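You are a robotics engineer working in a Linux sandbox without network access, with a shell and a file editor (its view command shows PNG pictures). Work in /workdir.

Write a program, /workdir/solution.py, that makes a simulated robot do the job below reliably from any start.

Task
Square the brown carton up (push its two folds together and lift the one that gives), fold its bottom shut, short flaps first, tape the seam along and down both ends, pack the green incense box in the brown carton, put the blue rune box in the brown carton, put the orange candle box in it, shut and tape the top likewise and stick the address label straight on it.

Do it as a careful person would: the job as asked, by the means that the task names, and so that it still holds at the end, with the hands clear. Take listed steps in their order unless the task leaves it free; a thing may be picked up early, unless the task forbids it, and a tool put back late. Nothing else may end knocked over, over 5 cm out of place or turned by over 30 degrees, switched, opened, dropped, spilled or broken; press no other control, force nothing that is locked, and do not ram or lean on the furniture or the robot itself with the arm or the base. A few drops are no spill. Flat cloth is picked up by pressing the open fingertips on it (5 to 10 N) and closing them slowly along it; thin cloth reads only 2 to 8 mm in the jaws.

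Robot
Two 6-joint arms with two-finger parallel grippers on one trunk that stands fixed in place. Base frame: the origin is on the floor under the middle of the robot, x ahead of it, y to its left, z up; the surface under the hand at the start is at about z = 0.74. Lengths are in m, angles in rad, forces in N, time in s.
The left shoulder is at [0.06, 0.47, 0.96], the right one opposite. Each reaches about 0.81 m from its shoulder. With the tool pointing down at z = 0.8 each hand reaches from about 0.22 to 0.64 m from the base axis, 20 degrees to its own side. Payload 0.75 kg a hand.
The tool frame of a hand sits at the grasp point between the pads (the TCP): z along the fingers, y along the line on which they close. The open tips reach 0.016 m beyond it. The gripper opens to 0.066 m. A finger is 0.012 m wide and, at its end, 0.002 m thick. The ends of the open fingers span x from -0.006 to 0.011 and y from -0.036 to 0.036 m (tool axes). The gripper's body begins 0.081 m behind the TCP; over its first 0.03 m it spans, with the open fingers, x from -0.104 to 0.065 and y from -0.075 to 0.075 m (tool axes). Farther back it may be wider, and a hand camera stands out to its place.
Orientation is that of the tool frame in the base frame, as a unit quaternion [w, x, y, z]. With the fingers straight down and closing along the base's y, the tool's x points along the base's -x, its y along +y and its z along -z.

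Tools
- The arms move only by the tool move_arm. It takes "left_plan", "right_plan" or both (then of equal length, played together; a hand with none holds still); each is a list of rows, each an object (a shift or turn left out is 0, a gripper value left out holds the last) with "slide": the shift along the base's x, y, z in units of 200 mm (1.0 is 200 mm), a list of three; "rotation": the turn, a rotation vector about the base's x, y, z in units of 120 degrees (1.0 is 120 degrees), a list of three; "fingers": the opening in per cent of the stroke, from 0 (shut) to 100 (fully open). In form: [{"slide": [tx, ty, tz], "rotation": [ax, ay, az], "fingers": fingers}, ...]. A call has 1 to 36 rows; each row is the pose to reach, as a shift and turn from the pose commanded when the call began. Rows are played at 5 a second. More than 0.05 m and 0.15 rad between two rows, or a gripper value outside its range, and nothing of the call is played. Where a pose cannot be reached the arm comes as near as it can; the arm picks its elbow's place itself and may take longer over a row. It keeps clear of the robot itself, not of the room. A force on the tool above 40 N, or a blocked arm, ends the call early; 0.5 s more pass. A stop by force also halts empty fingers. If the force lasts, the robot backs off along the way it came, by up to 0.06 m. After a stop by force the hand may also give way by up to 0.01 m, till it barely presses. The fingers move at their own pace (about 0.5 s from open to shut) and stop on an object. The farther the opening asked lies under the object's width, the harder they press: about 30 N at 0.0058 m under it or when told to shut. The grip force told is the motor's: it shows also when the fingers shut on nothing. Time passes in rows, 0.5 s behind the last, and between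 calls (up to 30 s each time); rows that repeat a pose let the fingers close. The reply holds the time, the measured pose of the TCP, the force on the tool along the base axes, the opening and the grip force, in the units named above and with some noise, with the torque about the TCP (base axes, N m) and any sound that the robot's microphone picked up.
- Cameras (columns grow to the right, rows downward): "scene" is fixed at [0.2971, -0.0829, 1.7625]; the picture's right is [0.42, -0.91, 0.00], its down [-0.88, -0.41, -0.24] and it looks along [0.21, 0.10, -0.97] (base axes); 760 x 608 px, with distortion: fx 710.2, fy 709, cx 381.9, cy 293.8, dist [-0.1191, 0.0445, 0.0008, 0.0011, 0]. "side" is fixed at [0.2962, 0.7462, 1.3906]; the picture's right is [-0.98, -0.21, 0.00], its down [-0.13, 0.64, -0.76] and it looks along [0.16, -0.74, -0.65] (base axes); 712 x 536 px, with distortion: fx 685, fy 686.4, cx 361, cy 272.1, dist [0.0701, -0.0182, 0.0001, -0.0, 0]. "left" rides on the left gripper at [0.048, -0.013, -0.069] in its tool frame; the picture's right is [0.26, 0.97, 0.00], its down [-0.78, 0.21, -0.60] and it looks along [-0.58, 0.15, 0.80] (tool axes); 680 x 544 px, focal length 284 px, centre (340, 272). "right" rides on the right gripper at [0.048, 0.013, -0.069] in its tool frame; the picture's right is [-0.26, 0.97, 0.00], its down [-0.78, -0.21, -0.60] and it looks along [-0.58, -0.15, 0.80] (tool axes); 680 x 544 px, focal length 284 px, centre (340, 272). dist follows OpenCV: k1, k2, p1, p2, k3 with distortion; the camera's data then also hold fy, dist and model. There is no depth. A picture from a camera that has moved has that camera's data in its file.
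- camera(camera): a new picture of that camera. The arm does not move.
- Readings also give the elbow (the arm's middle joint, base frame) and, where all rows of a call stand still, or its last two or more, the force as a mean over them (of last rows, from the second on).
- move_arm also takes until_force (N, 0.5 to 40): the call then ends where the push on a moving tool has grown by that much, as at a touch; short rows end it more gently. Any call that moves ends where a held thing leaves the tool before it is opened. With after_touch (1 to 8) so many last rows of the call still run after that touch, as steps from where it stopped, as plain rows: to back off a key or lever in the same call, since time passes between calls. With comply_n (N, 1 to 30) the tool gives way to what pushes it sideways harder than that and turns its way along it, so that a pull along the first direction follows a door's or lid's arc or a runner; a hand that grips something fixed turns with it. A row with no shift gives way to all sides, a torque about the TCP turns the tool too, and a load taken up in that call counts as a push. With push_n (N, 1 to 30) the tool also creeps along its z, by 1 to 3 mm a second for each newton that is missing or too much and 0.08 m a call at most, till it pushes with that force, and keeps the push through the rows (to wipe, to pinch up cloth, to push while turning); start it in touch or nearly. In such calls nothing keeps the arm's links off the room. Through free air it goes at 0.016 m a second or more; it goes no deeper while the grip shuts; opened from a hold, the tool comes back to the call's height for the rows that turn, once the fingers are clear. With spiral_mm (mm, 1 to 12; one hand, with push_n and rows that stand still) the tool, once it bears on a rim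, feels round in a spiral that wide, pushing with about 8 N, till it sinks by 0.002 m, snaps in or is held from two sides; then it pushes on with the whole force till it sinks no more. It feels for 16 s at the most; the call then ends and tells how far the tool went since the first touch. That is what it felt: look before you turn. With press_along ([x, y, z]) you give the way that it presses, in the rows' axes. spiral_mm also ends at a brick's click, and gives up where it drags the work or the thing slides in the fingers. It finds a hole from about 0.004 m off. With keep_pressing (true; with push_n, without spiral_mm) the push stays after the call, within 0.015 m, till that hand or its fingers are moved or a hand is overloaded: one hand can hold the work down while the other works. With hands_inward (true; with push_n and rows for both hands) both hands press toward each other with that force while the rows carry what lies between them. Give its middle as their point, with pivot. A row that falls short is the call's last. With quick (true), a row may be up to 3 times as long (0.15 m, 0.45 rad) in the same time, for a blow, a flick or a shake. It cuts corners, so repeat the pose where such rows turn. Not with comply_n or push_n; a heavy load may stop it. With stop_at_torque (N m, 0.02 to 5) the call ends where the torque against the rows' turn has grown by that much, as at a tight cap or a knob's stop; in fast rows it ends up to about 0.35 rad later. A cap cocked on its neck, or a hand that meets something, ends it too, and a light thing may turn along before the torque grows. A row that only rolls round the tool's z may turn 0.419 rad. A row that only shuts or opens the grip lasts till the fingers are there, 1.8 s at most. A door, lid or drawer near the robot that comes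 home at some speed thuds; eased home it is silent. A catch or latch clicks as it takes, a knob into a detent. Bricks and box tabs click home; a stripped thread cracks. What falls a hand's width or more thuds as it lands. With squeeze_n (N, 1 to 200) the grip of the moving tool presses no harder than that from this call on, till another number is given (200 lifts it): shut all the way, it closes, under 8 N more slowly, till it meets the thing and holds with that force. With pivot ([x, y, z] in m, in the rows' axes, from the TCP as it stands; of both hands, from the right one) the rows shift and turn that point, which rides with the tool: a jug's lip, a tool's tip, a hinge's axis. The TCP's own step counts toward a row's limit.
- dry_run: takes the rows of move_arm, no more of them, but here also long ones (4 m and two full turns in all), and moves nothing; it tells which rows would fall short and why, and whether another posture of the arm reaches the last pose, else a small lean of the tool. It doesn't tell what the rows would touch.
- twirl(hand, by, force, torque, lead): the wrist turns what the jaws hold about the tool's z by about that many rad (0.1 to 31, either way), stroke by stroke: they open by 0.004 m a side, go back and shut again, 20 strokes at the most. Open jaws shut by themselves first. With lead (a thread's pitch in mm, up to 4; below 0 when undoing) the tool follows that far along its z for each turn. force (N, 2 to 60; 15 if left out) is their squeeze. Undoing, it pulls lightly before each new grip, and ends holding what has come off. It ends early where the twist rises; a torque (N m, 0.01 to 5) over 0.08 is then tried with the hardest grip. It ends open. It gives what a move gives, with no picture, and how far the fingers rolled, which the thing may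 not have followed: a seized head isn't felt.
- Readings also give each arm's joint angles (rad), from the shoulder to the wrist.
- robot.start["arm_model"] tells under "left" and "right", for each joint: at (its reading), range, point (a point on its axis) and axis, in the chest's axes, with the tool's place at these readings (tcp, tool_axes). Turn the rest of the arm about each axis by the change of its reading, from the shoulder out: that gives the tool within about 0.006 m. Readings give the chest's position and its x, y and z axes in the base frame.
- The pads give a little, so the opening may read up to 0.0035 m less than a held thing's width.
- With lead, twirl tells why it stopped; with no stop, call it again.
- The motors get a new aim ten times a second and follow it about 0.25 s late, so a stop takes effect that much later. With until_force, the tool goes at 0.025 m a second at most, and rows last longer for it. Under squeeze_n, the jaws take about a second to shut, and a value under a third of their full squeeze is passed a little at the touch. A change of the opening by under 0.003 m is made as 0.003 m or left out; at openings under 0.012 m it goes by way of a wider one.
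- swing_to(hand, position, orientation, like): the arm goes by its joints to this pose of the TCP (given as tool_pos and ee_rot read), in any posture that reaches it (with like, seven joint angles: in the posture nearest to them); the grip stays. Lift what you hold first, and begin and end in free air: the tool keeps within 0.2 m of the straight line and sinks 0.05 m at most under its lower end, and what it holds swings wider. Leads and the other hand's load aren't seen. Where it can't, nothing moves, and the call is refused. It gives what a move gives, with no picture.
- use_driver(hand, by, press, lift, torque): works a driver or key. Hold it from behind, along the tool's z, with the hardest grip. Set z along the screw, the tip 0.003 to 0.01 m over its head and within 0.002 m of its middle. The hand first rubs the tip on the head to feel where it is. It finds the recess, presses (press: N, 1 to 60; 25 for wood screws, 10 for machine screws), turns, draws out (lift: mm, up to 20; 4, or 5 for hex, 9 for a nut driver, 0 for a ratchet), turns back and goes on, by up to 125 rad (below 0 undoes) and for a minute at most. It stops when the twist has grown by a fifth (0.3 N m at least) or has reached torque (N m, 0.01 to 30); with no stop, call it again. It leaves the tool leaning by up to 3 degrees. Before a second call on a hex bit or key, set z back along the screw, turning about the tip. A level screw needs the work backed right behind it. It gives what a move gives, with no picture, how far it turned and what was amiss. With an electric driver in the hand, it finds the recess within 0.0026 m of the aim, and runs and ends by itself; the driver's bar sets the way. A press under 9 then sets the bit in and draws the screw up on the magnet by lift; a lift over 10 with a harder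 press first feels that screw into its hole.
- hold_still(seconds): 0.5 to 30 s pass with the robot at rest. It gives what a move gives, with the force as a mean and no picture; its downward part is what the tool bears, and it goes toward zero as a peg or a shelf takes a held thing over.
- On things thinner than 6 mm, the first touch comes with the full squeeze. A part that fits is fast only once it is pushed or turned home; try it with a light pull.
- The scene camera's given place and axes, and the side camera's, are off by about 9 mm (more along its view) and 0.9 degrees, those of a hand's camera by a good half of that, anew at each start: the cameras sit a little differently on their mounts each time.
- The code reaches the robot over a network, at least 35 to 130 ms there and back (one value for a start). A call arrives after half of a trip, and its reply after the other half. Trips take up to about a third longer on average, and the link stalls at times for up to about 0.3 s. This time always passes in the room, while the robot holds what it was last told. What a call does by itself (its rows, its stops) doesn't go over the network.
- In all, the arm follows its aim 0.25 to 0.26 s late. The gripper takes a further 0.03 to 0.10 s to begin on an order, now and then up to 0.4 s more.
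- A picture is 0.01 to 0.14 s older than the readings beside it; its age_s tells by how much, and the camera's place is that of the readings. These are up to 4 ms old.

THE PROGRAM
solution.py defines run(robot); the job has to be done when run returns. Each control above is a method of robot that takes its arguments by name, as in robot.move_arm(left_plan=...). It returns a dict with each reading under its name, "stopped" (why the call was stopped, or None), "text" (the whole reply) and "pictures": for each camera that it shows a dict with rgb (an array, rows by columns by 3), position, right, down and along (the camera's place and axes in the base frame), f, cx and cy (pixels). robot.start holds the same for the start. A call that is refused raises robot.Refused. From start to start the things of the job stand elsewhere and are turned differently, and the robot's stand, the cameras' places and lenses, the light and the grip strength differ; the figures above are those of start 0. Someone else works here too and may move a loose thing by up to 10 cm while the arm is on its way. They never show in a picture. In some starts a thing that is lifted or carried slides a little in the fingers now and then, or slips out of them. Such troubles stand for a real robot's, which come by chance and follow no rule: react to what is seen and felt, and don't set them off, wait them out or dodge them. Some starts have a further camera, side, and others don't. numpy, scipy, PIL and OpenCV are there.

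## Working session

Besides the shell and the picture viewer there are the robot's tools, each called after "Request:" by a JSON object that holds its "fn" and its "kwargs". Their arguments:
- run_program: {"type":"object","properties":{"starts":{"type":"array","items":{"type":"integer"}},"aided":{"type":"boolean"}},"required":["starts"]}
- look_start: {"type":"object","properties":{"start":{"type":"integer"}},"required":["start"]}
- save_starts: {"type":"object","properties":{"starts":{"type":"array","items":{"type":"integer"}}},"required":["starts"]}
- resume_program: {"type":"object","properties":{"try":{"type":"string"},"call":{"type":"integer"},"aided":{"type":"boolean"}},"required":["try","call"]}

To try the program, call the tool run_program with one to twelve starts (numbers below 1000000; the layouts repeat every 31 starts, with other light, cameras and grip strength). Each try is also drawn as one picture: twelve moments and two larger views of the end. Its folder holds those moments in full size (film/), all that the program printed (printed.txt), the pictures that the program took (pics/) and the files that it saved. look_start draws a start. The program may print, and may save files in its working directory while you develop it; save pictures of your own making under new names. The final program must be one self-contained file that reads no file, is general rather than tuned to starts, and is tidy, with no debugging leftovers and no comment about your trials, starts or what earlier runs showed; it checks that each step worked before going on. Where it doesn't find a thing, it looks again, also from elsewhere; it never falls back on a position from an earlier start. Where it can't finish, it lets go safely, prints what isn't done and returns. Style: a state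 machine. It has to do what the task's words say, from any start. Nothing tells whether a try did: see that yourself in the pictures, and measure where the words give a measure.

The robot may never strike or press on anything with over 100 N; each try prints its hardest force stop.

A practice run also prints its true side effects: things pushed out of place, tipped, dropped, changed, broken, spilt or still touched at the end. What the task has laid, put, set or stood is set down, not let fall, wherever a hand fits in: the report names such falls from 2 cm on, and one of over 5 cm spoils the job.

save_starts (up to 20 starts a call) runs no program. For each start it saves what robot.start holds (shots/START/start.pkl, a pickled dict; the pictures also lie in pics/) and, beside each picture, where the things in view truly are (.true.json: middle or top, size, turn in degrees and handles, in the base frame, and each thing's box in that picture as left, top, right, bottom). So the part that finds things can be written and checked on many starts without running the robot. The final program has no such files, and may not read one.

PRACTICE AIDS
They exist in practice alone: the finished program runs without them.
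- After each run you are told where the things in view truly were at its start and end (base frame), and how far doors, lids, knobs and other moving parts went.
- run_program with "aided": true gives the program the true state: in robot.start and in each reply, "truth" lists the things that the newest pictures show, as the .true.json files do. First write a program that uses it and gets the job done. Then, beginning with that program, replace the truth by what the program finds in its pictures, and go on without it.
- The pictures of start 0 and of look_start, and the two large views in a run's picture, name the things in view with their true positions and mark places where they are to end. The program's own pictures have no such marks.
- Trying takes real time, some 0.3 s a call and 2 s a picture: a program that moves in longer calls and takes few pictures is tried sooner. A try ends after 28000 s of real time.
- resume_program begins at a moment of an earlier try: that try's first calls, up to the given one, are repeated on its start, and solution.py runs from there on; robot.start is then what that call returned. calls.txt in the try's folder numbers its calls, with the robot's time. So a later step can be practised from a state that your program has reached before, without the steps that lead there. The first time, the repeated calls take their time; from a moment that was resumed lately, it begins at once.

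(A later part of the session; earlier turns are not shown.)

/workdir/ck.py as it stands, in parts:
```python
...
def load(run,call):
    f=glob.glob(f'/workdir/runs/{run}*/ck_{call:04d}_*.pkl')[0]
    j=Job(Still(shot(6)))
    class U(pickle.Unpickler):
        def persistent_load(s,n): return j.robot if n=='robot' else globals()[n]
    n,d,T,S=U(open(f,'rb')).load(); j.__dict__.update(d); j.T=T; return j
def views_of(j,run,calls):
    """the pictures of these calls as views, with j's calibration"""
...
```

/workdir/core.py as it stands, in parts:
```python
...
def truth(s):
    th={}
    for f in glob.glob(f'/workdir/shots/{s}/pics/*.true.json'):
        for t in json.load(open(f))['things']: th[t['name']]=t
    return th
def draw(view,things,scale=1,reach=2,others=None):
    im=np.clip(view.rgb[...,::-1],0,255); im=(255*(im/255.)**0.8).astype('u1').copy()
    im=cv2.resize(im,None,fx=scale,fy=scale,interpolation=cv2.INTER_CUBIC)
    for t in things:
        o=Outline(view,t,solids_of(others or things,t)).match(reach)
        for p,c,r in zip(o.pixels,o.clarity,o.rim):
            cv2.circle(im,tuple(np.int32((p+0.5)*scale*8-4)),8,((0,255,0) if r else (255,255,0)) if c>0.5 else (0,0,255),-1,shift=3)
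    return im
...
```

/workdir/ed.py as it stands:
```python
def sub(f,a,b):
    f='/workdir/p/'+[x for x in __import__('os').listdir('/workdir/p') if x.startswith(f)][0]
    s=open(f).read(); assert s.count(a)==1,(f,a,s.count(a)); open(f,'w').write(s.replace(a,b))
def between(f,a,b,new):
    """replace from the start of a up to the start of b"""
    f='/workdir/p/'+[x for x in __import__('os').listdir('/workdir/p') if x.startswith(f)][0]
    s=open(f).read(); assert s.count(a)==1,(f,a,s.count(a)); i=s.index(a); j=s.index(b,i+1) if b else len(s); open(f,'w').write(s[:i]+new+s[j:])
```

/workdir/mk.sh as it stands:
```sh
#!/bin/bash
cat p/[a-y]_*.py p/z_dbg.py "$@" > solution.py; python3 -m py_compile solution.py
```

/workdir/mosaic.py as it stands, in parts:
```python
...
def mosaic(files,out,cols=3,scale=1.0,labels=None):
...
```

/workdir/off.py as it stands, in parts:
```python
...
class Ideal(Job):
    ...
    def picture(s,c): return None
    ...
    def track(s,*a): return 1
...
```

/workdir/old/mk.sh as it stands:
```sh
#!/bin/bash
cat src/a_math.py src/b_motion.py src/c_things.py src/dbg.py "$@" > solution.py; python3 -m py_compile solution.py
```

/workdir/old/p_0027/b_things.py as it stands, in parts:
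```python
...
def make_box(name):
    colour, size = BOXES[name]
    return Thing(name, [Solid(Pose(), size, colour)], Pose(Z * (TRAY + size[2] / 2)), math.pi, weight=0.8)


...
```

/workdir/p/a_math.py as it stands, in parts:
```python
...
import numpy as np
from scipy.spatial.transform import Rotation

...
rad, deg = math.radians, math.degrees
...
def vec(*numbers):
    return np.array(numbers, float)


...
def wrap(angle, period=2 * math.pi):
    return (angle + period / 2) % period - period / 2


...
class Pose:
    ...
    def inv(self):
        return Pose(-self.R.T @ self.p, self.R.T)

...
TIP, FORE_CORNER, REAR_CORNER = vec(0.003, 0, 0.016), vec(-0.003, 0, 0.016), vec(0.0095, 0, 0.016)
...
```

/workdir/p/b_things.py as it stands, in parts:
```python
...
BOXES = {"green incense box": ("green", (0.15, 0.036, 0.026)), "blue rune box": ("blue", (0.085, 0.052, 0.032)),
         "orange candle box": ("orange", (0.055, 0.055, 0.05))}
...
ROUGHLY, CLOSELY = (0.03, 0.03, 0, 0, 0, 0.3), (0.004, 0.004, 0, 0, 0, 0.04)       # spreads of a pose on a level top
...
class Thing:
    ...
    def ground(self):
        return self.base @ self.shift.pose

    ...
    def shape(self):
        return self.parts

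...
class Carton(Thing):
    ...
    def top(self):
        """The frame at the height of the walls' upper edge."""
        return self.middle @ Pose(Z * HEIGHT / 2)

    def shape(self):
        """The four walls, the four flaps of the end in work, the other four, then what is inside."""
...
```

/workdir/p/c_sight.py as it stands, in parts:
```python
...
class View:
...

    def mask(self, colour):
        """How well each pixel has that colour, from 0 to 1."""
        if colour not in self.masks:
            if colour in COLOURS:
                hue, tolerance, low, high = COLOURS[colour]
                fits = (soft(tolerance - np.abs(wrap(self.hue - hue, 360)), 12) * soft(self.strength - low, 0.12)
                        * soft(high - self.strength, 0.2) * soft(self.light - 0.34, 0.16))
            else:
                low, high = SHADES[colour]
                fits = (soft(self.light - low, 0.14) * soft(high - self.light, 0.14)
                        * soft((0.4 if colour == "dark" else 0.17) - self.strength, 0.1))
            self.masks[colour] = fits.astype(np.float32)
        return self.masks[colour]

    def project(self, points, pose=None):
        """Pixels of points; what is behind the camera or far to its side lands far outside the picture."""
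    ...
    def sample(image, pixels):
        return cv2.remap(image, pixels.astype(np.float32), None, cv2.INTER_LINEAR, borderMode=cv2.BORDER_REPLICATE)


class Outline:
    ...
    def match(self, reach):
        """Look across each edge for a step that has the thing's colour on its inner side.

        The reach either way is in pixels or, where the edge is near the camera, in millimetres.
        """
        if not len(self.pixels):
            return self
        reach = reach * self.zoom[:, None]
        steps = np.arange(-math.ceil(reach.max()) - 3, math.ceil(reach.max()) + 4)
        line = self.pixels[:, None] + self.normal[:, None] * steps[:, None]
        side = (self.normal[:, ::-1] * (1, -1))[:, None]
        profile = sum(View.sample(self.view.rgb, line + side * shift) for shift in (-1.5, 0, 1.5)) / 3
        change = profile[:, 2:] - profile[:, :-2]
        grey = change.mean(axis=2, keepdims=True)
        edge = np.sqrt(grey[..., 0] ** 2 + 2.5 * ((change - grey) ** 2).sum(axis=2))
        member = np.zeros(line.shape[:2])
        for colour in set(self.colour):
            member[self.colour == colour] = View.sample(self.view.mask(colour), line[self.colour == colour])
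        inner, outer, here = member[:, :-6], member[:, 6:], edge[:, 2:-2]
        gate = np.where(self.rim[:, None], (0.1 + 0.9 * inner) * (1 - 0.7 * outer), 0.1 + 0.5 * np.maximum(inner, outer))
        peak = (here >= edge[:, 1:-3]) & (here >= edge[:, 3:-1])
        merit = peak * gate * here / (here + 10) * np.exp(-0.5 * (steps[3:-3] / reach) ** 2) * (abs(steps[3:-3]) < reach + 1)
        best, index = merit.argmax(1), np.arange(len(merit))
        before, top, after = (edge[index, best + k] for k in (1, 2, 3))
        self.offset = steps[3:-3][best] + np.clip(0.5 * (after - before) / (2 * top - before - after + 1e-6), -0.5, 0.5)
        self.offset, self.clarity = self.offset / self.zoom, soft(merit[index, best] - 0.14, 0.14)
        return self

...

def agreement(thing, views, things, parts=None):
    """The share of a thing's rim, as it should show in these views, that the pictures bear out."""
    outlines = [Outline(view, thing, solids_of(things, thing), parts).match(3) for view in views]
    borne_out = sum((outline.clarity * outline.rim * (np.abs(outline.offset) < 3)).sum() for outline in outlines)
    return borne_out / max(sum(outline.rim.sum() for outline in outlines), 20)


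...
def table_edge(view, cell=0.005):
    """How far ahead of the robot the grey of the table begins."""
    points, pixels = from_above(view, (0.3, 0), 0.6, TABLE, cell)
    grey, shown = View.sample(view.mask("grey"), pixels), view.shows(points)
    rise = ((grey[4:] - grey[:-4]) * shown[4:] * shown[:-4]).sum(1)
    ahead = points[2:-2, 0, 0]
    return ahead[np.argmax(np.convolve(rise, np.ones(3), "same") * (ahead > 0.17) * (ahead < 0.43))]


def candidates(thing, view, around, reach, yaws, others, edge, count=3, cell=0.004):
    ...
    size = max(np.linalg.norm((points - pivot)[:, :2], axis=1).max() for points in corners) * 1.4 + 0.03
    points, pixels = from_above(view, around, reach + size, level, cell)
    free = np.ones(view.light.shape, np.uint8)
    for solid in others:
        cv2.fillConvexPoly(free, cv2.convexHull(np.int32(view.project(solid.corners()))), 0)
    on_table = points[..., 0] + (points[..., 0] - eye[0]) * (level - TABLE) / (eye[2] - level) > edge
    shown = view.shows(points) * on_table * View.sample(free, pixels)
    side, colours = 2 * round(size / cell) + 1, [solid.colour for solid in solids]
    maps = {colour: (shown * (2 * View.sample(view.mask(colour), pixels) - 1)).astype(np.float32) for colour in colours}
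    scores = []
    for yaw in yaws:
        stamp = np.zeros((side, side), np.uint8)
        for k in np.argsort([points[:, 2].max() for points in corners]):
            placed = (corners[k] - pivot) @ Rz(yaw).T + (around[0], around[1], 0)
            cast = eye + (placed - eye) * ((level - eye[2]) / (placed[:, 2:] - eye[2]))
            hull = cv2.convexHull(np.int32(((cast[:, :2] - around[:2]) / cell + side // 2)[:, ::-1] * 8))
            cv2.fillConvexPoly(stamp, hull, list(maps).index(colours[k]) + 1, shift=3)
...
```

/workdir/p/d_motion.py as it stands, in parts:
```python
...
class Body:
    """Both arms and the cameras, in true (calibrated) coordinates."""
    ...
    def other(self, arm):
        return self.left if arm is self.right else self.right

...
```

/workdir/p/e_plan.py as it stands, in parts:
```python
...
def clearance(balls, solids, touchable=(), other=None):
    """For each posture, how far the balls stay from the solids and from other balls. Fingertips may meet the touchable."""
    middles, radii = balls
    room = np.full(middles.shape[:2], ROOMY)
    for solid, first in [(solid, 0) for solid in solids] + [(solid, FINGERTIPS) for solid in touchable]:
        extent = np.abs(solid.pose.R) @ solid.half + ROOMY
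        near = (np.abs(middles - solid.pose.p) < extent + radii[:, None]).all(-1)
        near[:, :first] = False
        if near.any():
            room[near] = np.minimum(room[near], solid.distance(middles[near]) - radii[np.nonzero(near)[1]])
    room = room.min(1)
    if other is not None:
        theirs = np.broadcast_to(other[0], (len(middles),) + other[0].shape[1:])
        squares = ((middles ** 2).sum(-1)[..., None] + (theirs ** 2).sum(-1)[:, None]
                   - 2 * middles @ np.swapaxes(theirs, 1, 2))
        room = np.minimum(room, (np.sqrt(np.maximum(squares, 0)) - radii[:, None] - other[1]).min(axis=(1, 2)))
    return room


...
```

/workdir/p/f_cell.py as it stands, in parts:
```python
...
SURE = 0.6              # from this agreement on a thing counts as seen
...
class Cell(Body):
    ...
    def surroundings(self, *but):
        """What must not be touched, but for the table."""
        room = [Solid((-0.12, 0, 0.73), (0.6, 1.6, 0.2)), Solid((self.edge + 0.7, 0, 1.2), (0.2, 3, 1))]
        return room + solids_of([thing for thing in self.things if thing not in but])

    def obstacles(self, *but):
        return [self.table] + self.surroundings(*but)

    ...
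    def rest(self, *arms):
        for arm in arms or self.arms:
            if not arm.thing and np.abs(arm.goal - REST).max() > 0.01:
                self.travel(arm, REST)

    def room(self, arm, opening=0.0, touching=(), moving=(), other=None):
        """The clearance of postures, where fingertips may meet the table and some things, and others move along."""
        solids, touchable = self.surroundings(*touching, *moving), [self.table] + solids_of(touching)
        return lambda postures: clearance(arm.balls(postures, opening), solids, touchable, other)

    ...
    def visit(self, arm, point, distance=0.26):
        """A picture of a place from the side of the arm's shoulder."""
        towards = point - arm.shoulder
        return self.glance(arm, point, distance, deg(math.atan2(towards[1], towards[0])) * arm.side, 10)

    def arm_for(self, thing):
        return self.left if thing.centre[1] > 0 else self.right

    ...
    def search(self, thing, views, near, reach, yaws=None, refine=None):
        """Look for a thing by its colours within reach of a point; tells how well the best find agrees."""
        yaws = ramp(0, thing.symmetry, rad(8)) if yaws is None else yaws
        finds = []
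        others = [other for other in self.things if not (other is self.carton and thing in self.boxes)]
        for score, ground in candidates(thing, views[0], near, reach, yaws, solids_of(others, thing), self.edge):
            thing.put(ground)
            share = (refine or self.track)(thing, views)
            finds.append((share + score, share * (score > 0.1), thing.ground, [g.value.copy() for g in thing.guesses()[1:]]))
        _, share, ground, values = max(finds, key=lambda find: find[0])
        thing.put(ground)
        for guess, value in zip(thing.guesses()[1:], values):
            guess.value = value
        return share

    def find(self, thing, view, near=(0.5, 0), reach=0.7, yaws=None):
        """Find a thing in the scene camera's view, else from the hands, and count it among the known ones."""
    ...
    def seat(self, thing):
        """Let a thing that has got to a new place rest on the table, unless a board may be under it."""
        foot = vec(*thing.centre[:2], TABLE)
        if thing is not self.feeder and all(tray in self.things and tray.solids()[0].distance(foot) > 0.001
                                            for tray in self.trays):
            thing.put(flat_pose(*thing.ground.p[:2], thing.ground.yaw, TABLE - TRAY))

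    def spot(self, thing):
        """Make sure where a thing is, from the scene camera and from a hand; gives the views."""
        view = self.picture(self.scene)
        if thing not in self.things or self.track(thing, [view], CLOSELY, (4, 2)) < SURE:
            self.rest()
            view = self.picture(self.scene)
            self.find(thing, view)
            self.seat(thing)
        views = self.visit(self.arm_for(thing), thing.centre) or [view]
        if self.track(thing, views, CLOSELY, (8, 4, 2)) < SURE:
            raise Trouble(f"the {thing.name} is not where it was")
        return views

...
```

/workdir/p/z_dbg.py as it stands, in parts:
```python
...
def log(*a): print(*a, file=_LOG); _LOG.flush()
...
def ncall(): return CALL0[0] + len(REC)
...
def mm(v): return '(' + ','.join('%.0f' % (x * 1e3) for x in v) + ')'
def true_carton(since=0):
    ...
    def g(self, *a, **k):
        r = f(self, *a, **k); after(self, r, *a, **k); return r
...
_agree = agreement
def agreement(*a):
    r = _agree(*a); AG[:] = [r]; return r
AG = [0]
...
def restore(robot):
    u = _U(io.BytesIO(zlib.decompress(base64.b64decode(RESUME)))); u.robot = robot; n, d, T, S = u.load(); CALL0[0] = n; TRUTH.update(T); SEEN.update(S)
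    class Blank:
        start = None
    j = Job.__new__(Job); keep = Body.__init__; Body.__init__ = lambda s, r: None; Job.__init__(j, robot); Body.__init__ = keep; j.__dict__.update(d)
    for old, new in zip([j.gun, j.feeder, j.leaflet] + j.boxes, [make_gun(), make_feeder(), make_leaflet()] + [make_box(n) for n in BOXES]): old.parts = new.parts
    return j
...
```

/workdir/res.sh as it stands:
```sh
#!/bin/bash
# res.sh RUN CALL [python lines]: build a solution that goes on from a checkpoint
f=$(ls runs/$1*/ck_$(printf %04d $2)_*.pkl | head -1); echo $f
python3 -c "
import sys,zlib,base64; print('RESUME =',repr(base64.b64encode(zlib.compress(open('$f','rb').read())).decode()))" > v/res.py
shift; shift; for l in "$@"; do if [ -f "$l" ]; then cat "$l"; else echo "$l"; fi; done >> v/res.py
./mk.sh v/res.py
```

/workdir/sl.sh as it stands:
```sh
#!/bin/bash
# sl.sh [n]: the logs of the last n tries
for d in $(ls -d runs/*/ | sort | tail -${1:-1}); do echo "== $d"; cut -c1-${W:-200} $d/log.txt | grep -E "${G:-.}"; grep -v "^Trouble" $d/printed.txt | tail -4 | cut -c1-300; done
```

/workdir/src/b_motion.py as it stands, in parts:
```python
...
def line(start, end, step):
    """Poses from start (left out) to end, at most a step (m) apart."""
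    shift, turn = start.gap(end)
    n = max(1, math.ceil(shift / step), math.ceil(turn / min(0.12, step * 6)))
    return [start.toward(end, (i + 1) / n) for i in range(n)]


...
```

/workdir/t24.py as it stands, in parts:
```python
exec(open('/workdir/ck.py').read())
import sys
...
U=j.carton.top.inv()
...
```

```bash
cd /workdir; export OMP_NUM_THREADS=1 OPENBLAS_NUM_THREADS=1; grep -A6 "^384 " runs/082_start67/log.txt | cut -c1-220; grep -A8 "^516 " runs/082_start81/log.txt | cut -c1-220
cat > t28.py <<'E'
exec(open('/workdir/ck.py').read())
for run,c in (('082_start67',384),('082_start81',516)):
    j=load(run,c); vs=views_of(j,run,list(range(c+1,c+9))); g=j.boxes[0]
    print(run,[(v.camera.name,v.file[-16:]) for v in vs], g.centre, j.T['green incense box']['centre'])
    ims=[]
    for v in vs[:2]:
        print(agreement(g,[v],j.things), v.truth.get('green incense box',{}).get('centre'))
        p=np.int32(v.project(vec(*v.truth['green incense box']['centre']))) if 'green incense box' in v.truth else np.int32(v.project(g.centre))
        print(p, v.hue[p[1],p[0]], v.strength[p[1],p[0]], v.light[p[1],p[0]])
        ims.append(draw(v,[g],others=j.things)); 
    mosaic(ims,f'/tmp/g{c}.png',2,0.8)
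mosaic(['/tmp/g384.png','/tmp/g516.png'],'/tmp/g.png',1,1)
E
python3 t28.py
```

```text
384 PICK TROUBLE #412 the green incense box is not to be seen ['pick', 'spot', 'find'] last0.00 M (423,-4,793) h88 90 -42 -42 -40 -37 | T d(-3,3,1) dh0.5 tilt0 90 -42 -41 -39 -37 / 90 90 90 90
412 RECOVER M (422,-4,793) h88 90 -42 -42 -39 -37 | T d(-3,3,1) dh0.4 tilt0 90 -42 -41 -39 -37 / 90 90 90 90
421 PICK TROUBLE #449 the green incense box is not to be seen ['pick', 'spot', 'find'] last0.04 M (422,-4,793) h88 90 -42 -42 -39 -37 | T d(-3,3,1) dh0.4 tilt0 90 -42 -41 -39 -37 / 90 90 90 90
449 RECOVER M (423,-4,793) h88 90 -43 -42 -39 -37 | T d(-3,3,1) dh0.5 tilt0 90 -42 -41 -39 -37 / 90 90 90 90
458 PICK TROUBLE #486 the green incense box is not to be seen ['pick', 'spot', 'find'] last0.01 M (423,-4,793) h88 90 -43 -42 -39 -37 | T d(-3,3,1) dh0.5 tilt0 90 -42 -41 -39 -37 / 90 90 90 90
486 RECOVER M (422,-4,793) h88 90 -42 -42 -39 -37 | T d(-3,4,1) dh0.4 tilt0 90 -42 -41 -39 -37 / 90 90 90 90
495 PICK TROUBLE #523 the green incense box is not to be seen ['pick', 'spot', 'find'] last0.06 M (422,-4,793) h88 90 -42 -42 -39 -37 | T d(-3,4,1) dh0.5 tilt0 90 -42 -41 -39 -37 / 90 90 90 90
516 PICK TROUBLE #522 the green incense box is not where it was ['pick', 'come_to', 'confirm'] last0.01 M (431,-2,793) h86 90 -43 -42 -41 -40 | T d(-3,-3,1) dh-0.0 tilt0 90 -42 -42 -40 -40 / 90 90 90 90
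522 RECOVER M (431,-2,793) h86 90 -43 -42 -40 -40 | T d(-3,-3,1) dh0.0 tilt0 90 -42 -42 -40 -40 / 90 90 90 90
531 PICK TROUBLE #559 the green incense box is not to be seen ['pick', 'spot', 'find'] last0.01 M (431,-2,793) h86 90 -43 -42 -40 -40 | T d(-3,-3,1) dh-0.0 tilt0 90 -42 -42 -40 -40 / 90 90 90 90
559 RECOVER M (431,-2,793) h86 90 -43 -42 -40 -39 | T d(-3,-3,1) dh-0.1 tilt0 90 -42 -42 -40 -40 / 90 90 90 90
568 PICK TROUBLE #596 the green incense box is not to be seen ['pick', 'spot', 'find'] last0.02 M (431,-2,793) h86 90 -43 -42 -40 -39 | T d(-3,-3,1) dh-0.1 tilt0 90 -42 -42 -40 -40 / 90 90 90 90
596 RECOVER M (431,-1,793) h86 90 -43 -42 -40 -40 | T d(-3,-3,1) dh-0.0 tilt0 90 -42 -42 -40 -40 / 90 90 90 90
605 PICK TROUBLE #633 the green incense box is not to be seen ['pick', 'spot', 'find'] last0.00 M (431,-1,793) h86 90 -43 -42 -40 -40 | T d(-3,-3,1) dh-0.0 tilt0 90 -42 -42 -40 -40 / 90 90 90 90
calls 633 cpu 130
082_start67 [('scene', 'cs/422_scene.png'), ('scene', 'cs/425_scene.png'), ('left', 'ics/427_left.png'), ('right', 'cs/429_right.png')] [0.4087 0.3868 0.762 ] [0.415, 0.385, 0.762]
0.0 [0.415, 0.385, 0.762]
[214 410] 262.42136 0.033035416 0.50531816
0.9811320754716981 [0.415, 0.385, 0.762]
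[214 410] 142.18231 0.51947016 1.44657
082_start81 [('scene', 'cs/560_scene.png'), ('left', 'ics/562_left.png'), ('left', 'ics/565_left.png')] [0.6541 0.2807 0.762 ] [0.657, 0.283, 0.762]
0.9659023658487577 [0.657, 0.283, 0.762]
[239 182] 136.37256 0.56715274 1.0438019
0.9842709228328802 [0.657, 0.283, 0.762]
[346 167] 140.77898 0.72975147 0.8490201
```

View /tmp/g.png

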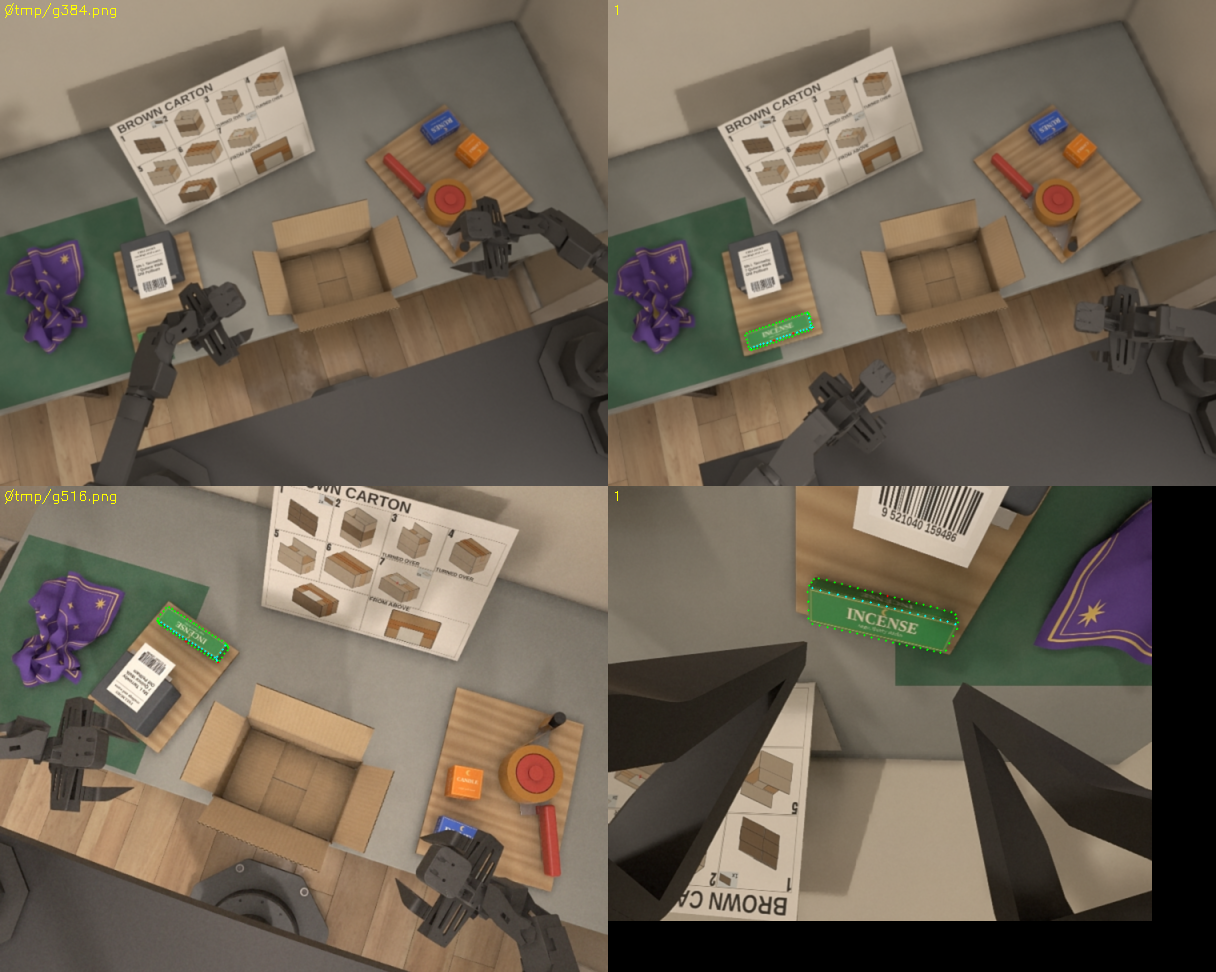

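```bash
cd /workdir; export OMP_NUM_THREADS=1 OPENBLAS_NUM_THREADS=1; mkdir -p old/p_083; cp p/*.py old/p_083/
cat > e1.py <<'E'
from ed import *
sub('f_','''        others = [other for other in self.things if not (other is self.carton and thing in self.boxes)]
''','''        beneath = [] if thing is self.carton else self.trays + [self.carton] * (thing in self.boxes)
        others = [other for other in self.things if other not in beneath]
''')
between('f_','''        view = self.picture(self.scene)
        if thing not in self.things or self.track(thing, [view], CLOSELY''','''        views = self.visit(self.arm_for(thing), thing.centre) or [view]''','''        def is_there(view):
            return thing in self.things and agreement(thing, [view], self.things, reach=5) > SURE

        view = self.picture(self.scene)
        if not is_there(view):
            self.rest()
            view = self.picture(self.scene)
        if not is_there(view):
            self.find(thing, view)
            self.seat(thing)
''')
sub('c_','''def agreement(thing, views, things, parts=None):''','''def agreement(thing, views, things, parts=None, reach=3):''')
sub('c_','''parts).match(3) for view in views]
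    borne_out = sum((outline.clarity * outline.rim * (np.abs(outline.offset) < 3)).sum() for outline in outlines)''','''parts).match(reach) for view in views]
    borne_out = sum((outline.clarity * outline.rim * (np.abs(outline.offset) < reach)).sum() for outline in outlines)''')
sub('c_','''    def mask(self, colour):
        """How well each pixel has that colour, from 0 to 1."""''','''    def has(self, colour, pixels):
        """How well these pixels have that colour, from 0 to 1."""''')
sub('c_','''            self.masks[colour] = fits.astype(np.float32)
        return self.masks[colour]''','''            self.masks[colour] = np.uint8(fits * 255)
        return self.sample(self.masks[colour], pixels) / np.float32(255)''')
sub('c_','View.sample(self.view.mask(colour), line[self.colour == colour])','self.view.has(colour, line[self.colour == colour])')
sub('c_','View.sample(view.mask("grey"), pixels)','view.has("grey", pixels)')
sub('c_','View.sample(view.mask(colour), pixels)','view.has(colour, pixels)')
between('e_','''    if other is not None:
        theirs''','''    return room


def swept''','''    if other is not None:
        for i, theirs in enumerate(np.broadcast_to(other[0], (len(middles),) + other[0].shape[1:])):
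            room[i] = min(room[i], (cdist(middles[i], theirs) - radii[:, None] - other[1]).min())
''')
sub('a_','from scipy.spatial.transform','from scipy.spatial.distance import cdist\nfrom scipy.spatial.transform')
sub('z_','''def agreement(*a):
    r = _agree(*a)''','''def agreement(*a, **k):
    r = _agree(*a, **k)''')
sub('z_','[make_box(n) for n in BOXES]): old.parts = new.parts','[]): old.parts = new.parts')
E
python3 e1.py; grep -n "mask(" p/*.py
cat > t28.py <<'E'
exec(open('/workdir/ck.py').read())
import resource
for run,c in (('082_start67',384),('082_start81',531)):
    j=load(run,c); vs=[v for v in views_of(j,run,list(range(c+1,c+9))) if v.camera.name=='scene']; g=j.boxes[0]
    print(j.search(g,[vs[1]],(0.5,0),0.7), g.centre, vs[1].truth['green incense box']['centre'])
print(resource.getrusage(0).ru_maxrss/1e3)
E
python3 t28.py; cat off.py | head -40
```

```text
0.9811320754716981 [0.4082 0.3874 0.762 ] [0.415, 0.385, 0.762]
0.8712729409382423 [0.5853 0.2957 0.762 ] [0.589, 0.298, 0.762]
255.932
"""offline feasibility: the job with ideal outcomes on the true layouts"""
exec(open('/workdir/core.py').read())
import traceback
def layout(n):
    f=f'/workdir/v/lay{n}.pkl'
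    if not os.path.exists(f):
        s=shot(n); b=Cell(Still(s)); v=View(b.scene,s['pictures']['scene'],b.arms); e=table_edge(v); b.edge=e
        ok=b.search(b.leaflet,[v],(e+0.47,0),0.15,np.radians(np.r_[-36:37:6])); g=b.leaflet.ground
        T=truth(n); P={}
        for th in b.boxes+[b.feeder,b.gun,b.carton]+b.trays:
            if TNAME.get(th.name,th.name) in T: th.put(true_ground(th,T))
            else:
                sh=b.search(th,[v],*(((b.feeder,b.gun)[b.trays.index(th)].centre,0.13) if th in b.trays else ((0.5,0),0.7))); print(n,'perceived',th.name,round(sh,2))
                if th is b.carton: b.orient_flat_carton(v)
            b.things.append(th); P[th.name]=(*th.ground.p[:2],th.ground.yaw)
        pickle.dump((e,g.p[0],g.p[1],g.yaw,ok,P,{k:x for k,x in s.items() if k!='pictures'}),open(f,'wb'))
    return pickle.load(open(f,'rb'))
TURN={'brown carton':180,'label feeder':90}; TNAME={'label feeder':'address label','tape gun':'red tape gun'}
def true_ground(th,T):
    g=tground(T[TNAME.get(th.name,th.name)],TURN.get(th.name,0))
    return g@Pose((0.141,-0.05,0)) if th.name=='tape gun' else g
START=shot(6)
class Ideal(Job):
    def __init__(s,n):
        s.lay=layout(n); super().__init__(Still(dict(s.lay[6],pictures=START['pictures']))); s.notes=[]; s.info=[]
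        for a in s.arms: a.camera.mount=MOUNT[a.hand]
    def sync(s,opening=None,arms=()):
        for a in s.arms: a.read=a.goal.copy()
        for a in arms:
            if opening is not None: a.width=max(opening,0.0035) if opening==0 else opening
    def swing(s,a,q): a.command(q); s.sync()
    def play(s,plans,opening=None,**k):
        for a,p in plans.items(): a.command(*p[-1])
        s.sync(opening,plans)
    def take(s,arm,thing,grasp,least): super().take(arm,thing,grasp,0); arm.width=least+0.007
    def feel(s,steps,h,p): return {a:0. for a in steps}
    def picture(s,c): return None
    def confirm(s,*a): pass
    def regrasp(s,*a): return 1
    def seam_is_taped(s):
```

```bash
cd /workdir; export OMP_NUM_THREADS=1 OPENBLAS_NUM_THREADS=1; for n in 42 71 77 93 67 74 81; do grep -h "SHORT_FLAPS\|STAND" runs/082_start$n/log.txt | cut -c1-150 | sed "s/^/$n: /" | head -7; done; python3 t24.py 082_start71 136 150 | cut -c1-230
```

```text
42: 134 STAND cf0.76 w0.92 M (434,1,866) h90 85 -7 -9 -0 1 | T d(-2,7,-0) dh0.1 tilt0 83 -9 -9 1 -0 / 0 0 0 0
42: 156 SHORT_FLAPS TROUBLE #171 the carton is not as expected ['fold_short_flaps', 'watch'] cf0.90 last0.16 M (433,-1,866) h90 85 73 73 -0 1 | T d(-0,-3,
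71: 117 STAND cf0.85 w0.95 M (420,-0,866) h91 86 -9 -8 1 1 | T d(8,2,-0) dh0.0 tilt0 86 -8 -8 1 0 / 0 -0 0 0
71: 136 SHORT_FLAPS cf0.93 w0.85 M (421,3,866) h90 86 63 50 1 1 | T d(8,1,-0) dh-0.5 tilt0 88 63 50 -1 -2 / 0 -0 1 1
71: 151 SHORT_FLAPS cf0.86 w0.86 M (420,9,866) h90 86 65 52 1 1 | T d(7,0,0) dh-0.2 tilt0 87 65 53 -2 -2 / 0 -0 0 1
71: 165 SHORT_FLAPS cf0.85 w0.87 M (419,10,866) h91 86 65 55 1 1 | T d(8,0,-0) dh-0.4 tilt0 87 65 54 -0 -1 / 0 -0 1 1
71: 179 SHORT_FLAPS cf0.87 w0.86 M (420,15,866) h91 86 65 56 1 1 | T d(7,1,-0) dh-0.2 tilt0 88 65 55 -1 -1 / 0 -0 -0 1
77: 103 STAND cf0.78 w0.96 M (431,2,866) h94 85 -10 -9 -1 -0 | T d(3,1,-0) dh-0.1 tilt0 85 -9 -9 1 0 / 0 0 0 -0
77: 125 SHORT_FLAPS cf0.95 w0.86 M (432,2,866) h92 85 58 17 -1 -0 | T d(3,4,-0) dh0.2 tilt0 87 56 50 0 0 / 0 0 2 1
77: 140 SHORT_FLAPS cf0.74 w0.78 M (434,13,866) h92 85 71 15 -1 -0 | T d(3,5,-0) dh-0.0 tilt0 88 63 52 -1 -1 / 0 0 -0 1
77: 154 SHORT_FLAPS cf0.72 w0.83 M (437,23,866) h92 85 77 14 -1 -0 | T d(3,5,-0) dh0.1 tilt0 88 66 54 -1 -1 / 0 0 0 1
77: 168 SHORT_FLAPS cf0.68 w0.89 M (439,23,866) h91 85 76 54 -1 -0 | T d(3,4,0) dh0.3 tilt0 88 83 54 1 1 / 0 0 1 2
93: 93 STAND cf0.87 w0.99 M (428,3,866) h93 85 -7 -9 -1 -0 | T d(-3,-1,-0) dh-0.1 tilt0 85 -7 -9 1 0 / 0 -0 0 1
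93: 114 SHORT_FLAPS cf0.96 w0.92 M (428,-5,866) h92 85 57 69 -1 -0 | T d(-4,1,-0) dh-0.3 tilt0 87 56 69 -2 0 / 0 -0 0 1
93: 129 SHORT_FLAPS cf0.83 w0.93 M (428,-7,866) h91 85 58 60 -1 -0 | T d(-2,0,-0) dh0.1 tilt0 87 58 61 1 0 / 0 -0 1 2
93: 378 STAND cf0.70 w0.96 M (420,-2,793) h90 90 -9 -8 0 0 | T d(-3,-2,0) dh0.0 tilt0 90 -8 -9 0 -0 / 90 90 90 90
93: 514 SHORT_FLAPS cf0.87 w0.88 M (424,-6,793) h87 90 61 64 -41 -39 | T d(-4,-1,1) dh-0.3 tilt0 90 62 64 -40 -39 / 90 90 90 90
67: 79 STAND cf0.79 w0.98 M (425,2,866) h90 88 -9 -9 1 1 | T d(-2,3,-0) dh0.5 tilt0 88 -8 -9 1 0 / 0 -0 1 0
67: 100 SHORT_FLAPS cf0.96 w0.88 M (427,-7,866) h89 88 57 61 1 1 | T d(-3,3,-0) dh0.4 tilt0 87 57 63 -1 -0 / 0 -0 0 1
67: 115 SHORT_FLAPS cf0.91 w0.92 M (426,-6,866) h90 88 66 61 1 1 | T d(-3,2,-0) dh0.6 tilt0 88 66 63 -0 -1 / 0 -0 0 1
67: 331 STAND cf0.75 w0.94 M (424,-1,793) h90 90 -8 -9 0 1 | T d(-2,3,0) dh0.5 tilt0 90 -8 -9 1 -0 / 90 90 90 90
74: 129 STAND cf0.75 w0.95 M (420,0,866) h90 87 -7 -9 1 1 | T d(-1,-1,-0) dh-0.0 tilt0 87 -9 -10 1 0 / 0 -0 1 0
74: 151 SHORT_FLAPS cf0.97 w0.89 M (420,-12,866) h89 87 57 62 1 1 | T d(-2,0,-0) dh0.3 tilt0 87 57 62 -1 0 / 0 -0 0 1
74: 166 SHORT_FLAPS cf0.89 w0.88 M (421,-10,866) h88 87 64 62 1 1 | T d(-1,-0,0) dh0.0 tilt0 87 65 62 -2 -0 / 0 -0 1 1
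74: 342 STAND cf0.69 w0.92 M (422,-3,793) h90 90 -7 -11 -1 1 | T d(-0,-0,1) dh0.0 tilt0 89 -8 -10 0 -0 / 90 90 90 90
74: 491 SHORT_FLAPS cf0.92 w0.94 M (425,-12,793) h87 90 63 62 -40 -39 | T d(-1,-0,1) dh-0.1 tilt0 89 62 61 -40 -39 / 90 90 90 90
81: 92 STAND cf0.80 w0.98 M (437,2,866) h92 85 -9 -9 0 -0 | T d(-3,-3,-0) dh0.0 tilt0 86 -8 -9 1 0 / 0 -0 1 0
81: 114 SHORT_FLAPS cf0.98 w0.87 M (439,1,866) h91 85 65 63 0 -0 | T d(-3,-2,-0) dh-0.2 tilt0 87 65 64 -2 -1 / 0 -0 1 1
81: 462 STAND cf0.61 w0.94 M (431,3,793) h88 90 -10 -9 0 2 | T d(-3,-4,0) dh0.2 tilt0 90 -8 -10 1 -0 / 90 90 90 90
137 move_arm   l [142.  -2.  39.] F[ 1. -0.  2.] r [-207.   74.  158.] F[6. 2. 3.] [('left bottom flap', -8), ('left wall', 86), ('front bottom flap', 1), ('back bottom flap', 0), ('right bottom flap', -8)] [0.334 0.002 0.866]
138 move_arm   l [142.  -1.  38.] F[-0. -0.  2.] r [-137.   -2.   40.] F[-6. -3.  1.] [('right bottom flap', -8), ('left bottom flap', -8), ('right wall', 86), ('left wall', 86), ('back bottom flap', 0)] [0.334 0.002 0.866]
139 move_arm   l [139.  -1.  40.] F[-6.  3.  2.] r [-137.   -2.   40.] F[ 6.  2. -5.] [('right bottom flap', -8), ('left bottom flap', -8), ('right wall', 86), ('left wall', 86), ('back bottom flap', 0)] [0.334 0.002 0.866]
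140 move_arm   l [138.  -1.  38.] F[3. 1. 2.] r [-137.    1.   40.] F[ 6.  3. -5.] [('right bottom flap', -8), ('left bottom flap', -8), ('left wall', 86), ('right wall', 86), ('back bottom flap', 0)] [0.334 0.002 0.866]
141 move_arm   l [138.  -0.  38.] F[ 2. -0.  2.] r [-138.    0.   39.] F[-2. -1. -5.] [('left bottom flap', -8), ('right bottom flap', -8), ('left wall', 86), ('right wall', 86), ('front bottom flap', 1)] [0.334 0.002 0.866]
142 camera left  [('left bottom flap', -8), ('right bottom flap', -8), ('left wall', 86), ('right wall', 86), ('front bottom flap', 1)] [0.334 0.002 0.866]
143 camera right  [('left bottom flap', -8), ('right bottom flap', -8), ('left wall', 86), ('right wall', 86), ('front bottom flap', 1)] [0.334 0.002 0.866]
144 camera scene  [('left bottom flap', -8), ('right bottom flap', -8), ('left wall', 86), ('right wall', 86), ('front bottom flap', 1)] [0.334 0.002 0.866]
145 move_arm   l [50.  1. 14.] F[ 8. -6. -0.] r [-56.  -1.  14.] F[8. 6. 1.] [('right bottom flap', 76), ('left bottom flap', 80), ('right wall', 89), ('front bottom flap', -1), ('left wall', 89)] [0.337 0.002 0.866]
146 move_arm   l [58.  2. 70.] F[-1.  0. -4.] r [-65.  -1.  67.] F[-0.  1. -4.] [('right bottom flap', 50), ('left bottom flap', 63), ('front bottom flap', -1), ('back bottom flap', -2), ('right wall', 88)] [0.337 0.003 0.866]
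147 move_arm   l [207.  71. 163.] F[ 5. -4.  2.] r [-65.  -1.  68.] F[ 0. -0. -4.] [('right bottom flap', 50), ('back bottom flap', -2), ('front bottom flap', -1), ('right wall', 88), ('left bottom flap', 63)] [0.337 0.003 0.866]
148 camera left  [('right bottom flap', 50), ('back bottom flap', -2), ('front bottom flap', -1), ('right wall', 88), ('left bottom flap', 63)] [0.337 0.003 0.866]
149 move_arm   l [207.  71. 162.] F[ 5. -4.  2.] r [-210.   72.  160.] F[5. 2. 2.] [('right bottom flap', 50), ('left bottom flap', 63), ('front bottom flap', -1), ('left wall', 88), ('right wall', 88)] [0.337 0.003 0.866]
150 camera right  [('right bottom flap', 50), ('left bottom flap', 63), ('front bottom flap', -1), ('left wall', 88), ('right wall', 88)] [0.337 0.003 0.866]
```

```bash
cd /workdir; cat > v/fs.py <<'E'
import sys as _sys
_fo0 = Body.follow
FINE = {'sweep': 1}
def _ffo(j, paths, *a, **k):
    n = FINE.get(_sys._getframe(1).f_code.co_name)
    if not n: return _fo0(j, paths, *a, **k)
    U = j.carton.top.inv(); N = len(next(iter(paths.values())))
    for i in range(0, N, n):
        _fo0(j, {arm: s[i:i + n] for arm, s in paths.items()}, *a, **k); t = true_carton(0)
        f = t and t[2]['top' if j.carton.bottom_shut else 'bottom']
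        log('   ', ncall(), *[f"{x.hand[0]}{mm(U @ (x.aim @ TIP))}e{mm(U.R @ (x.pose @ TIP - x.aim @ TIP))}" for x in paths], t and f"c{mm(U @ t[0].p)} h{deg(wrap(t[0].yaw - j.carton.ground.yaw, math.pi)):.1f} t{deg(math.acos(min(1, np.abs(t[0].R[2]).max()))):.0f} sk{t[1]:.1f} " + ' '.join('%.0f' % v for v in f))
Body.follow = _ffo
E
./res.sh 082_start42 156 v/fs.py "OPT['stop']=lambda j,s: s is not State.SHORT_FLAPS or ncall()>160"; grep -c refused runs/082_start42/log.txt; sed -n '154,158p' runs/082_start42/calls.txt | cut -c1-100
```

```text
runs/082_start42/ck_0156_SHORT_FLAPS.pkl
0
154 277.2 s move_arm
155 277.2 s camera
156 277.4 s camera
157 283.1 s move_arm
158 287.9 s move_arm
```

Request:
{"fn": "resume_program", "kwargs": {"try": "082_start42", "call": 156, "aided": true}}

```text
start 42: the program ran to its end; ended at 312 s after 31 calls; force stops 0; side effects: none; picture: runs/083_start42/film.png
truly, at the start (base frame, m): brown carton middle [0.492, 0.033, 0.742], turned -91.0 degrees; green incense box middle [0.415, 0.285, 0.762], turned -87.0 degrees; brown carton inside top [0.447, 0.034, 0.818], turned -91.0 degrees; blue rune box middle [0.485, -0.582, 0.765], turned 2.0 degrees; orange candle box middle [0.458, -0.484, 0.774], turned 13.0 degrees; address label middle [0.55, 0.285, 0.824], turned -90.0 degrees; brown carton left bottom flap middle [0.407, 0.07, 0.748], turned to 0.0 degrees (shut 90.0, open 0.0); brown carton front bottom flap middle [0.403, 0.035, 0.742], turned to 0.0 degrees (shut 90.0, open 0.0); brown carton left wall middle [0.492, 0.069, 0.748], turned to 2.0 degrees (shut 90.0, open 0.0); order board middle [0.515, 0.285, 0.744], turned -90.0 degrees; brown carton left top flap middle [0.577, 0.068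, 0.748], turned to 0.0 degrees (shut 90.0, open 0.0); label feeder middle [0.576, 0.285, 0.786], turned -90.0 degrees; brown carton back bottom flap middle [0.401, -0.115, 0.751], turned to 0.0 degrees (shut 90.0, open 0.0); brown carton front top flap middle [0.58, 0.032, 0.742], turned to 0.0 degrees (shut 90.0, open 0.0); brown carton back wall middle [0.49, -0.116, 0.751], turned to 178.0 degrees (shut 90.0, open 0.0); brown carton back top flap middle [0.579, -0.118, 0.751], turned to 0.0 degrees (shut 90.0, open 0.0)
truly, at the end (base frame, m): brown carton middle [0.358, -0.013, 0.866], turned -92.0 degrees; green incense box middle [0.415, 0.285, 0.762], turned -87.0 degrees; brown carton inside top [0.435, -0.016, 0.911], turned -92.0 degrees; blue rune box middle [0.485, -0.582, 0.765], turned 2.0 degrees; orange candle box middle [0.458, -0.484, 0.774], turned 13.0 degrees; address label middle [0.55, 0.285, 0.824], turned -90.0 degrees; brown carton right bottom flap middle [0.433, -0.093, 0.917], turned to 83.6 degrees (shut 90.0, open 0.0); brown carton left bottom flap middle [0.436, 0.059, 0.932], turned to 60.0 degrees (shut 90.0, open 0.0); brown carton front bottom flap middle [0.357, -0.013, 0.955], turned to -1.5 degrees (shut 90.0, open 0.0); brown carton right wall middle [0.43, -0.131, 0.866], turned to 87.4 degrees (shut 90.0, open 0.0); brown carton left wall middle [0.439, 0.092, 0.866], turned to 87.4 degrees (shut 90.0, open 0.0); brown carton back bottom flap middle [0.511, -0.026, 0.955], turned to 0.3 degrees (shut 90.0, open 0.0); brown carton right top flap middle [0.43, -0.131, 0.782], turned to 0.1 degrees (shut 90.0, open 0.0); brown carton back wall middle [0.511, -0.026, 0.866], turned to 92.6 degrees (shut 90.0, open 0.0);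 brown carton left top flap middle [0.439, 0.092, 0.782], turned to 0.0 degrees (shut 90.0, open 0.0); brown carton front top flap middle [0.358, -0.013, 0.778], turned to 0.6 degrees (shut 90.0, open 0.0)
truly, parts that move: brown carton left bottom flap turns from 90 (shut) to 0 (open) degrees: 0 at the start, -21.8 to 115.2 on the way, 60 at the end; brown carton front bottom flap turns from 90 (shut) to 0 (open) degrees: 0 at the start, -2.9 to 1.1 on the way, -1.5 at the end; brown carton left wall turns from 90 (shut) to 0 (open) degrees: 2 at the start, 2 to 109.6 on the way, 87.4 at the end; brown carton left top flap turns from 90 (shut) to 0 (open) degrees: 0 at the start, 0 to 0 on the way, 0 at the end; brown carton back bottom flap turns from 90 (shut) to 0 (open) degrees: 0 at the start, -6.6 to 0.3 on the way, 0.3 at the end; brown carton front top flap turns from 90 (shut) to 0 (open) degrees: 0 at the start, 0 to 1.8 on the way, 0.6 at the end; brown carton back wall turns from 90 (shut) to 0 (open) degrees: 178 at the start, 70.4 to 178 on the way, 92.6 at the end; brown carton back top flap turns from 90 (shut) to 0 (open) degrees: 0 at the start, 0 to 3.1 on the way, 0.2 at the end
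```

```bash
cd /workdir; ./sl.sh 1
```

```text
== runs/083_start42/
    165 l(126,0,44)e(1,1,4) r(-128,-0,43)e(-1,1,-2) c(-6,-2,-50) h0.4 t0 sk83.3 -9 -9 1 -0
    166 l(115,0,46)e(2,2,0) r(-117,-0,45)e(0,-0,-1) c(-7,-2,-50) h0.2 t0 sk82.8 -3 -4 1 -0
    167 l(105,-0,45)e(3,2,-4) r(-107,0,45)e(1,-0,-3) c(-6,-2,-50) h0.1 t0 sk82.4 9 8 1 -0
    168 l(96,-0,43)e(6,-2,-2) r(-97,0,43)e(0,1,-1) c(-6,-2,-50) h-0.3 t0 sk82.7 17 19 0 -0
    169 l(86,-0,40)e(4,-2,-3) r(-88,0,40)e(-1,0,-3) c(-6,-2,-50) h-0.2 t0 sk82.7 32 32 -2 -2
    170 l(75,-0,37)e(9,-3,-6) r(-76,0,38)e(-5,-1,-6) c(-6,-4,-50) h-0.2 t0 sk83.4 43 43 -3 -3
    171 l(64,0,33)e(13,-8,-6) r(-65,-0,33)e(-8,-4,-6) c(-8,-7,-51) h-0.6 t0 sk85.5 54 56 -2 -2
    172 l(57,0,25)e(9,-8,-4) r(-58,-0,25)e(-3,-2,-4) c(-8,-6,-51) h-0.7 t0 sk86.7 68 70 -2 -2
    173 l(54,0,14)e(10,-7,-3) r(-54,-0,15)e(-2,-1,-4) c(-8,-5,-51) h-0.8 t0 sk87.3 82 82 -2 -2
    174 l(52,0,3)e(6,-5,-2) r(-52,-0,4)e(3,0,-4) c(-9,-4,-51) h-1.1 t0 sk87.4 94 94 -2 -1
    175 l(52,0,-8)e(9,-11,5) r(-52,-0,-8)e(-2,-1,-5) c(-9,-5,-51) h-1.1 t0 sk87.4 99 106 -2 -3
    176 l(55,1,-19)e(12,-18,12) r(-55,-1,-19)e(-4,-3,-4) c(-9,-6,-51) h-1.1 t0 sk87.4 106 118 -2 -6
    177 l(60,1,-29)e(13,-22,18) r(-60,-1,-29)e(-5,-3,-5) c(-9,-6,-51) h-1.1 t0 sk87.4 115 131 -2 -7
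    178 l(58,1,-26)e(9,-15,18) r(-58,-1,-26)e(1,-1,2) c(-12,-5,-51) h-1.6 t0 sk87.3 110 117 -2 -3
    179 l(52,0,-7)e(-0,-2,6) r(-52,-0,-7)e(3,2,1) c(-19,-2,-51) h-2.0 t0 sk87.4 98 98 -2 0
    180 l(53,0,13)e(0,-0,3) r(-53,-0,13)e(2,1,-1) c(-19,-2,-51) h-2.0 t0 sk87.4 77 84 -2 0
    181 l(60,0,30)e(1,1,-1) r(-60,-0,30)e(2,2,-3) c(-19,-2,-51) h-2.0 t0 sk87.4 60 84 -2 0
    182 l(60,0,70)e(1,-1,-1) r(-60,-0,70)e(2,1,-2) c(-19,-2,-51) h-2.0 t0 sk87.4 60 84 -2 0
156 SHORT_FLAPS cf0.90 w0.83 M (432,-8,866) h88 85 63 60 -0 1 | T d(-2,12,0) dh0.5 tilt0 87 60 84 -2 0 / 0 0 1 0
calls 187 cpu 4
```

```bash
cd /workdir; ./res.sh 082_start42 156 v/fs.py "FINE['sweep']=4" "OPT['stop']=lambda j,s: s is not State.SHORT_FLAPS or ncall()>160"; grep -n "^156 " runs/082_start42/log.txt | cut -c1-250;  python3 t24.py 082_start42 160 167 | cut -c1-230
```

```text
runs/082_start42/ck_0156_SHORT_FLAPS.pkl
8:156 SHORT_FLAPS TROUBLE #171 the carton is not as expected ['fold_short_flaps', 'watch'] cf0.90 last0.16 M (433,-1,866) h90 85 73 73 -0 1 | T d(-0,-3,-0) dh-83.2 tilt0 56 2 4 -0 -0 / 0 0 -0 1Traceback (most recent call last):
  File "/workdir/t24.py", line 4, in <module>
    j=load(run,a); d=glob.glob(f'/workdir/runs/{run}*')[0]; start,rec=pickle.load(open(d+'/rec.pkl','rb')); base=min(int(os.path.basename(f)[3:7]) for f in glob.glob(d+'/ck_*.pkl'))
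  File "<string>", line 5, in load
IndexError: list index out of range
```

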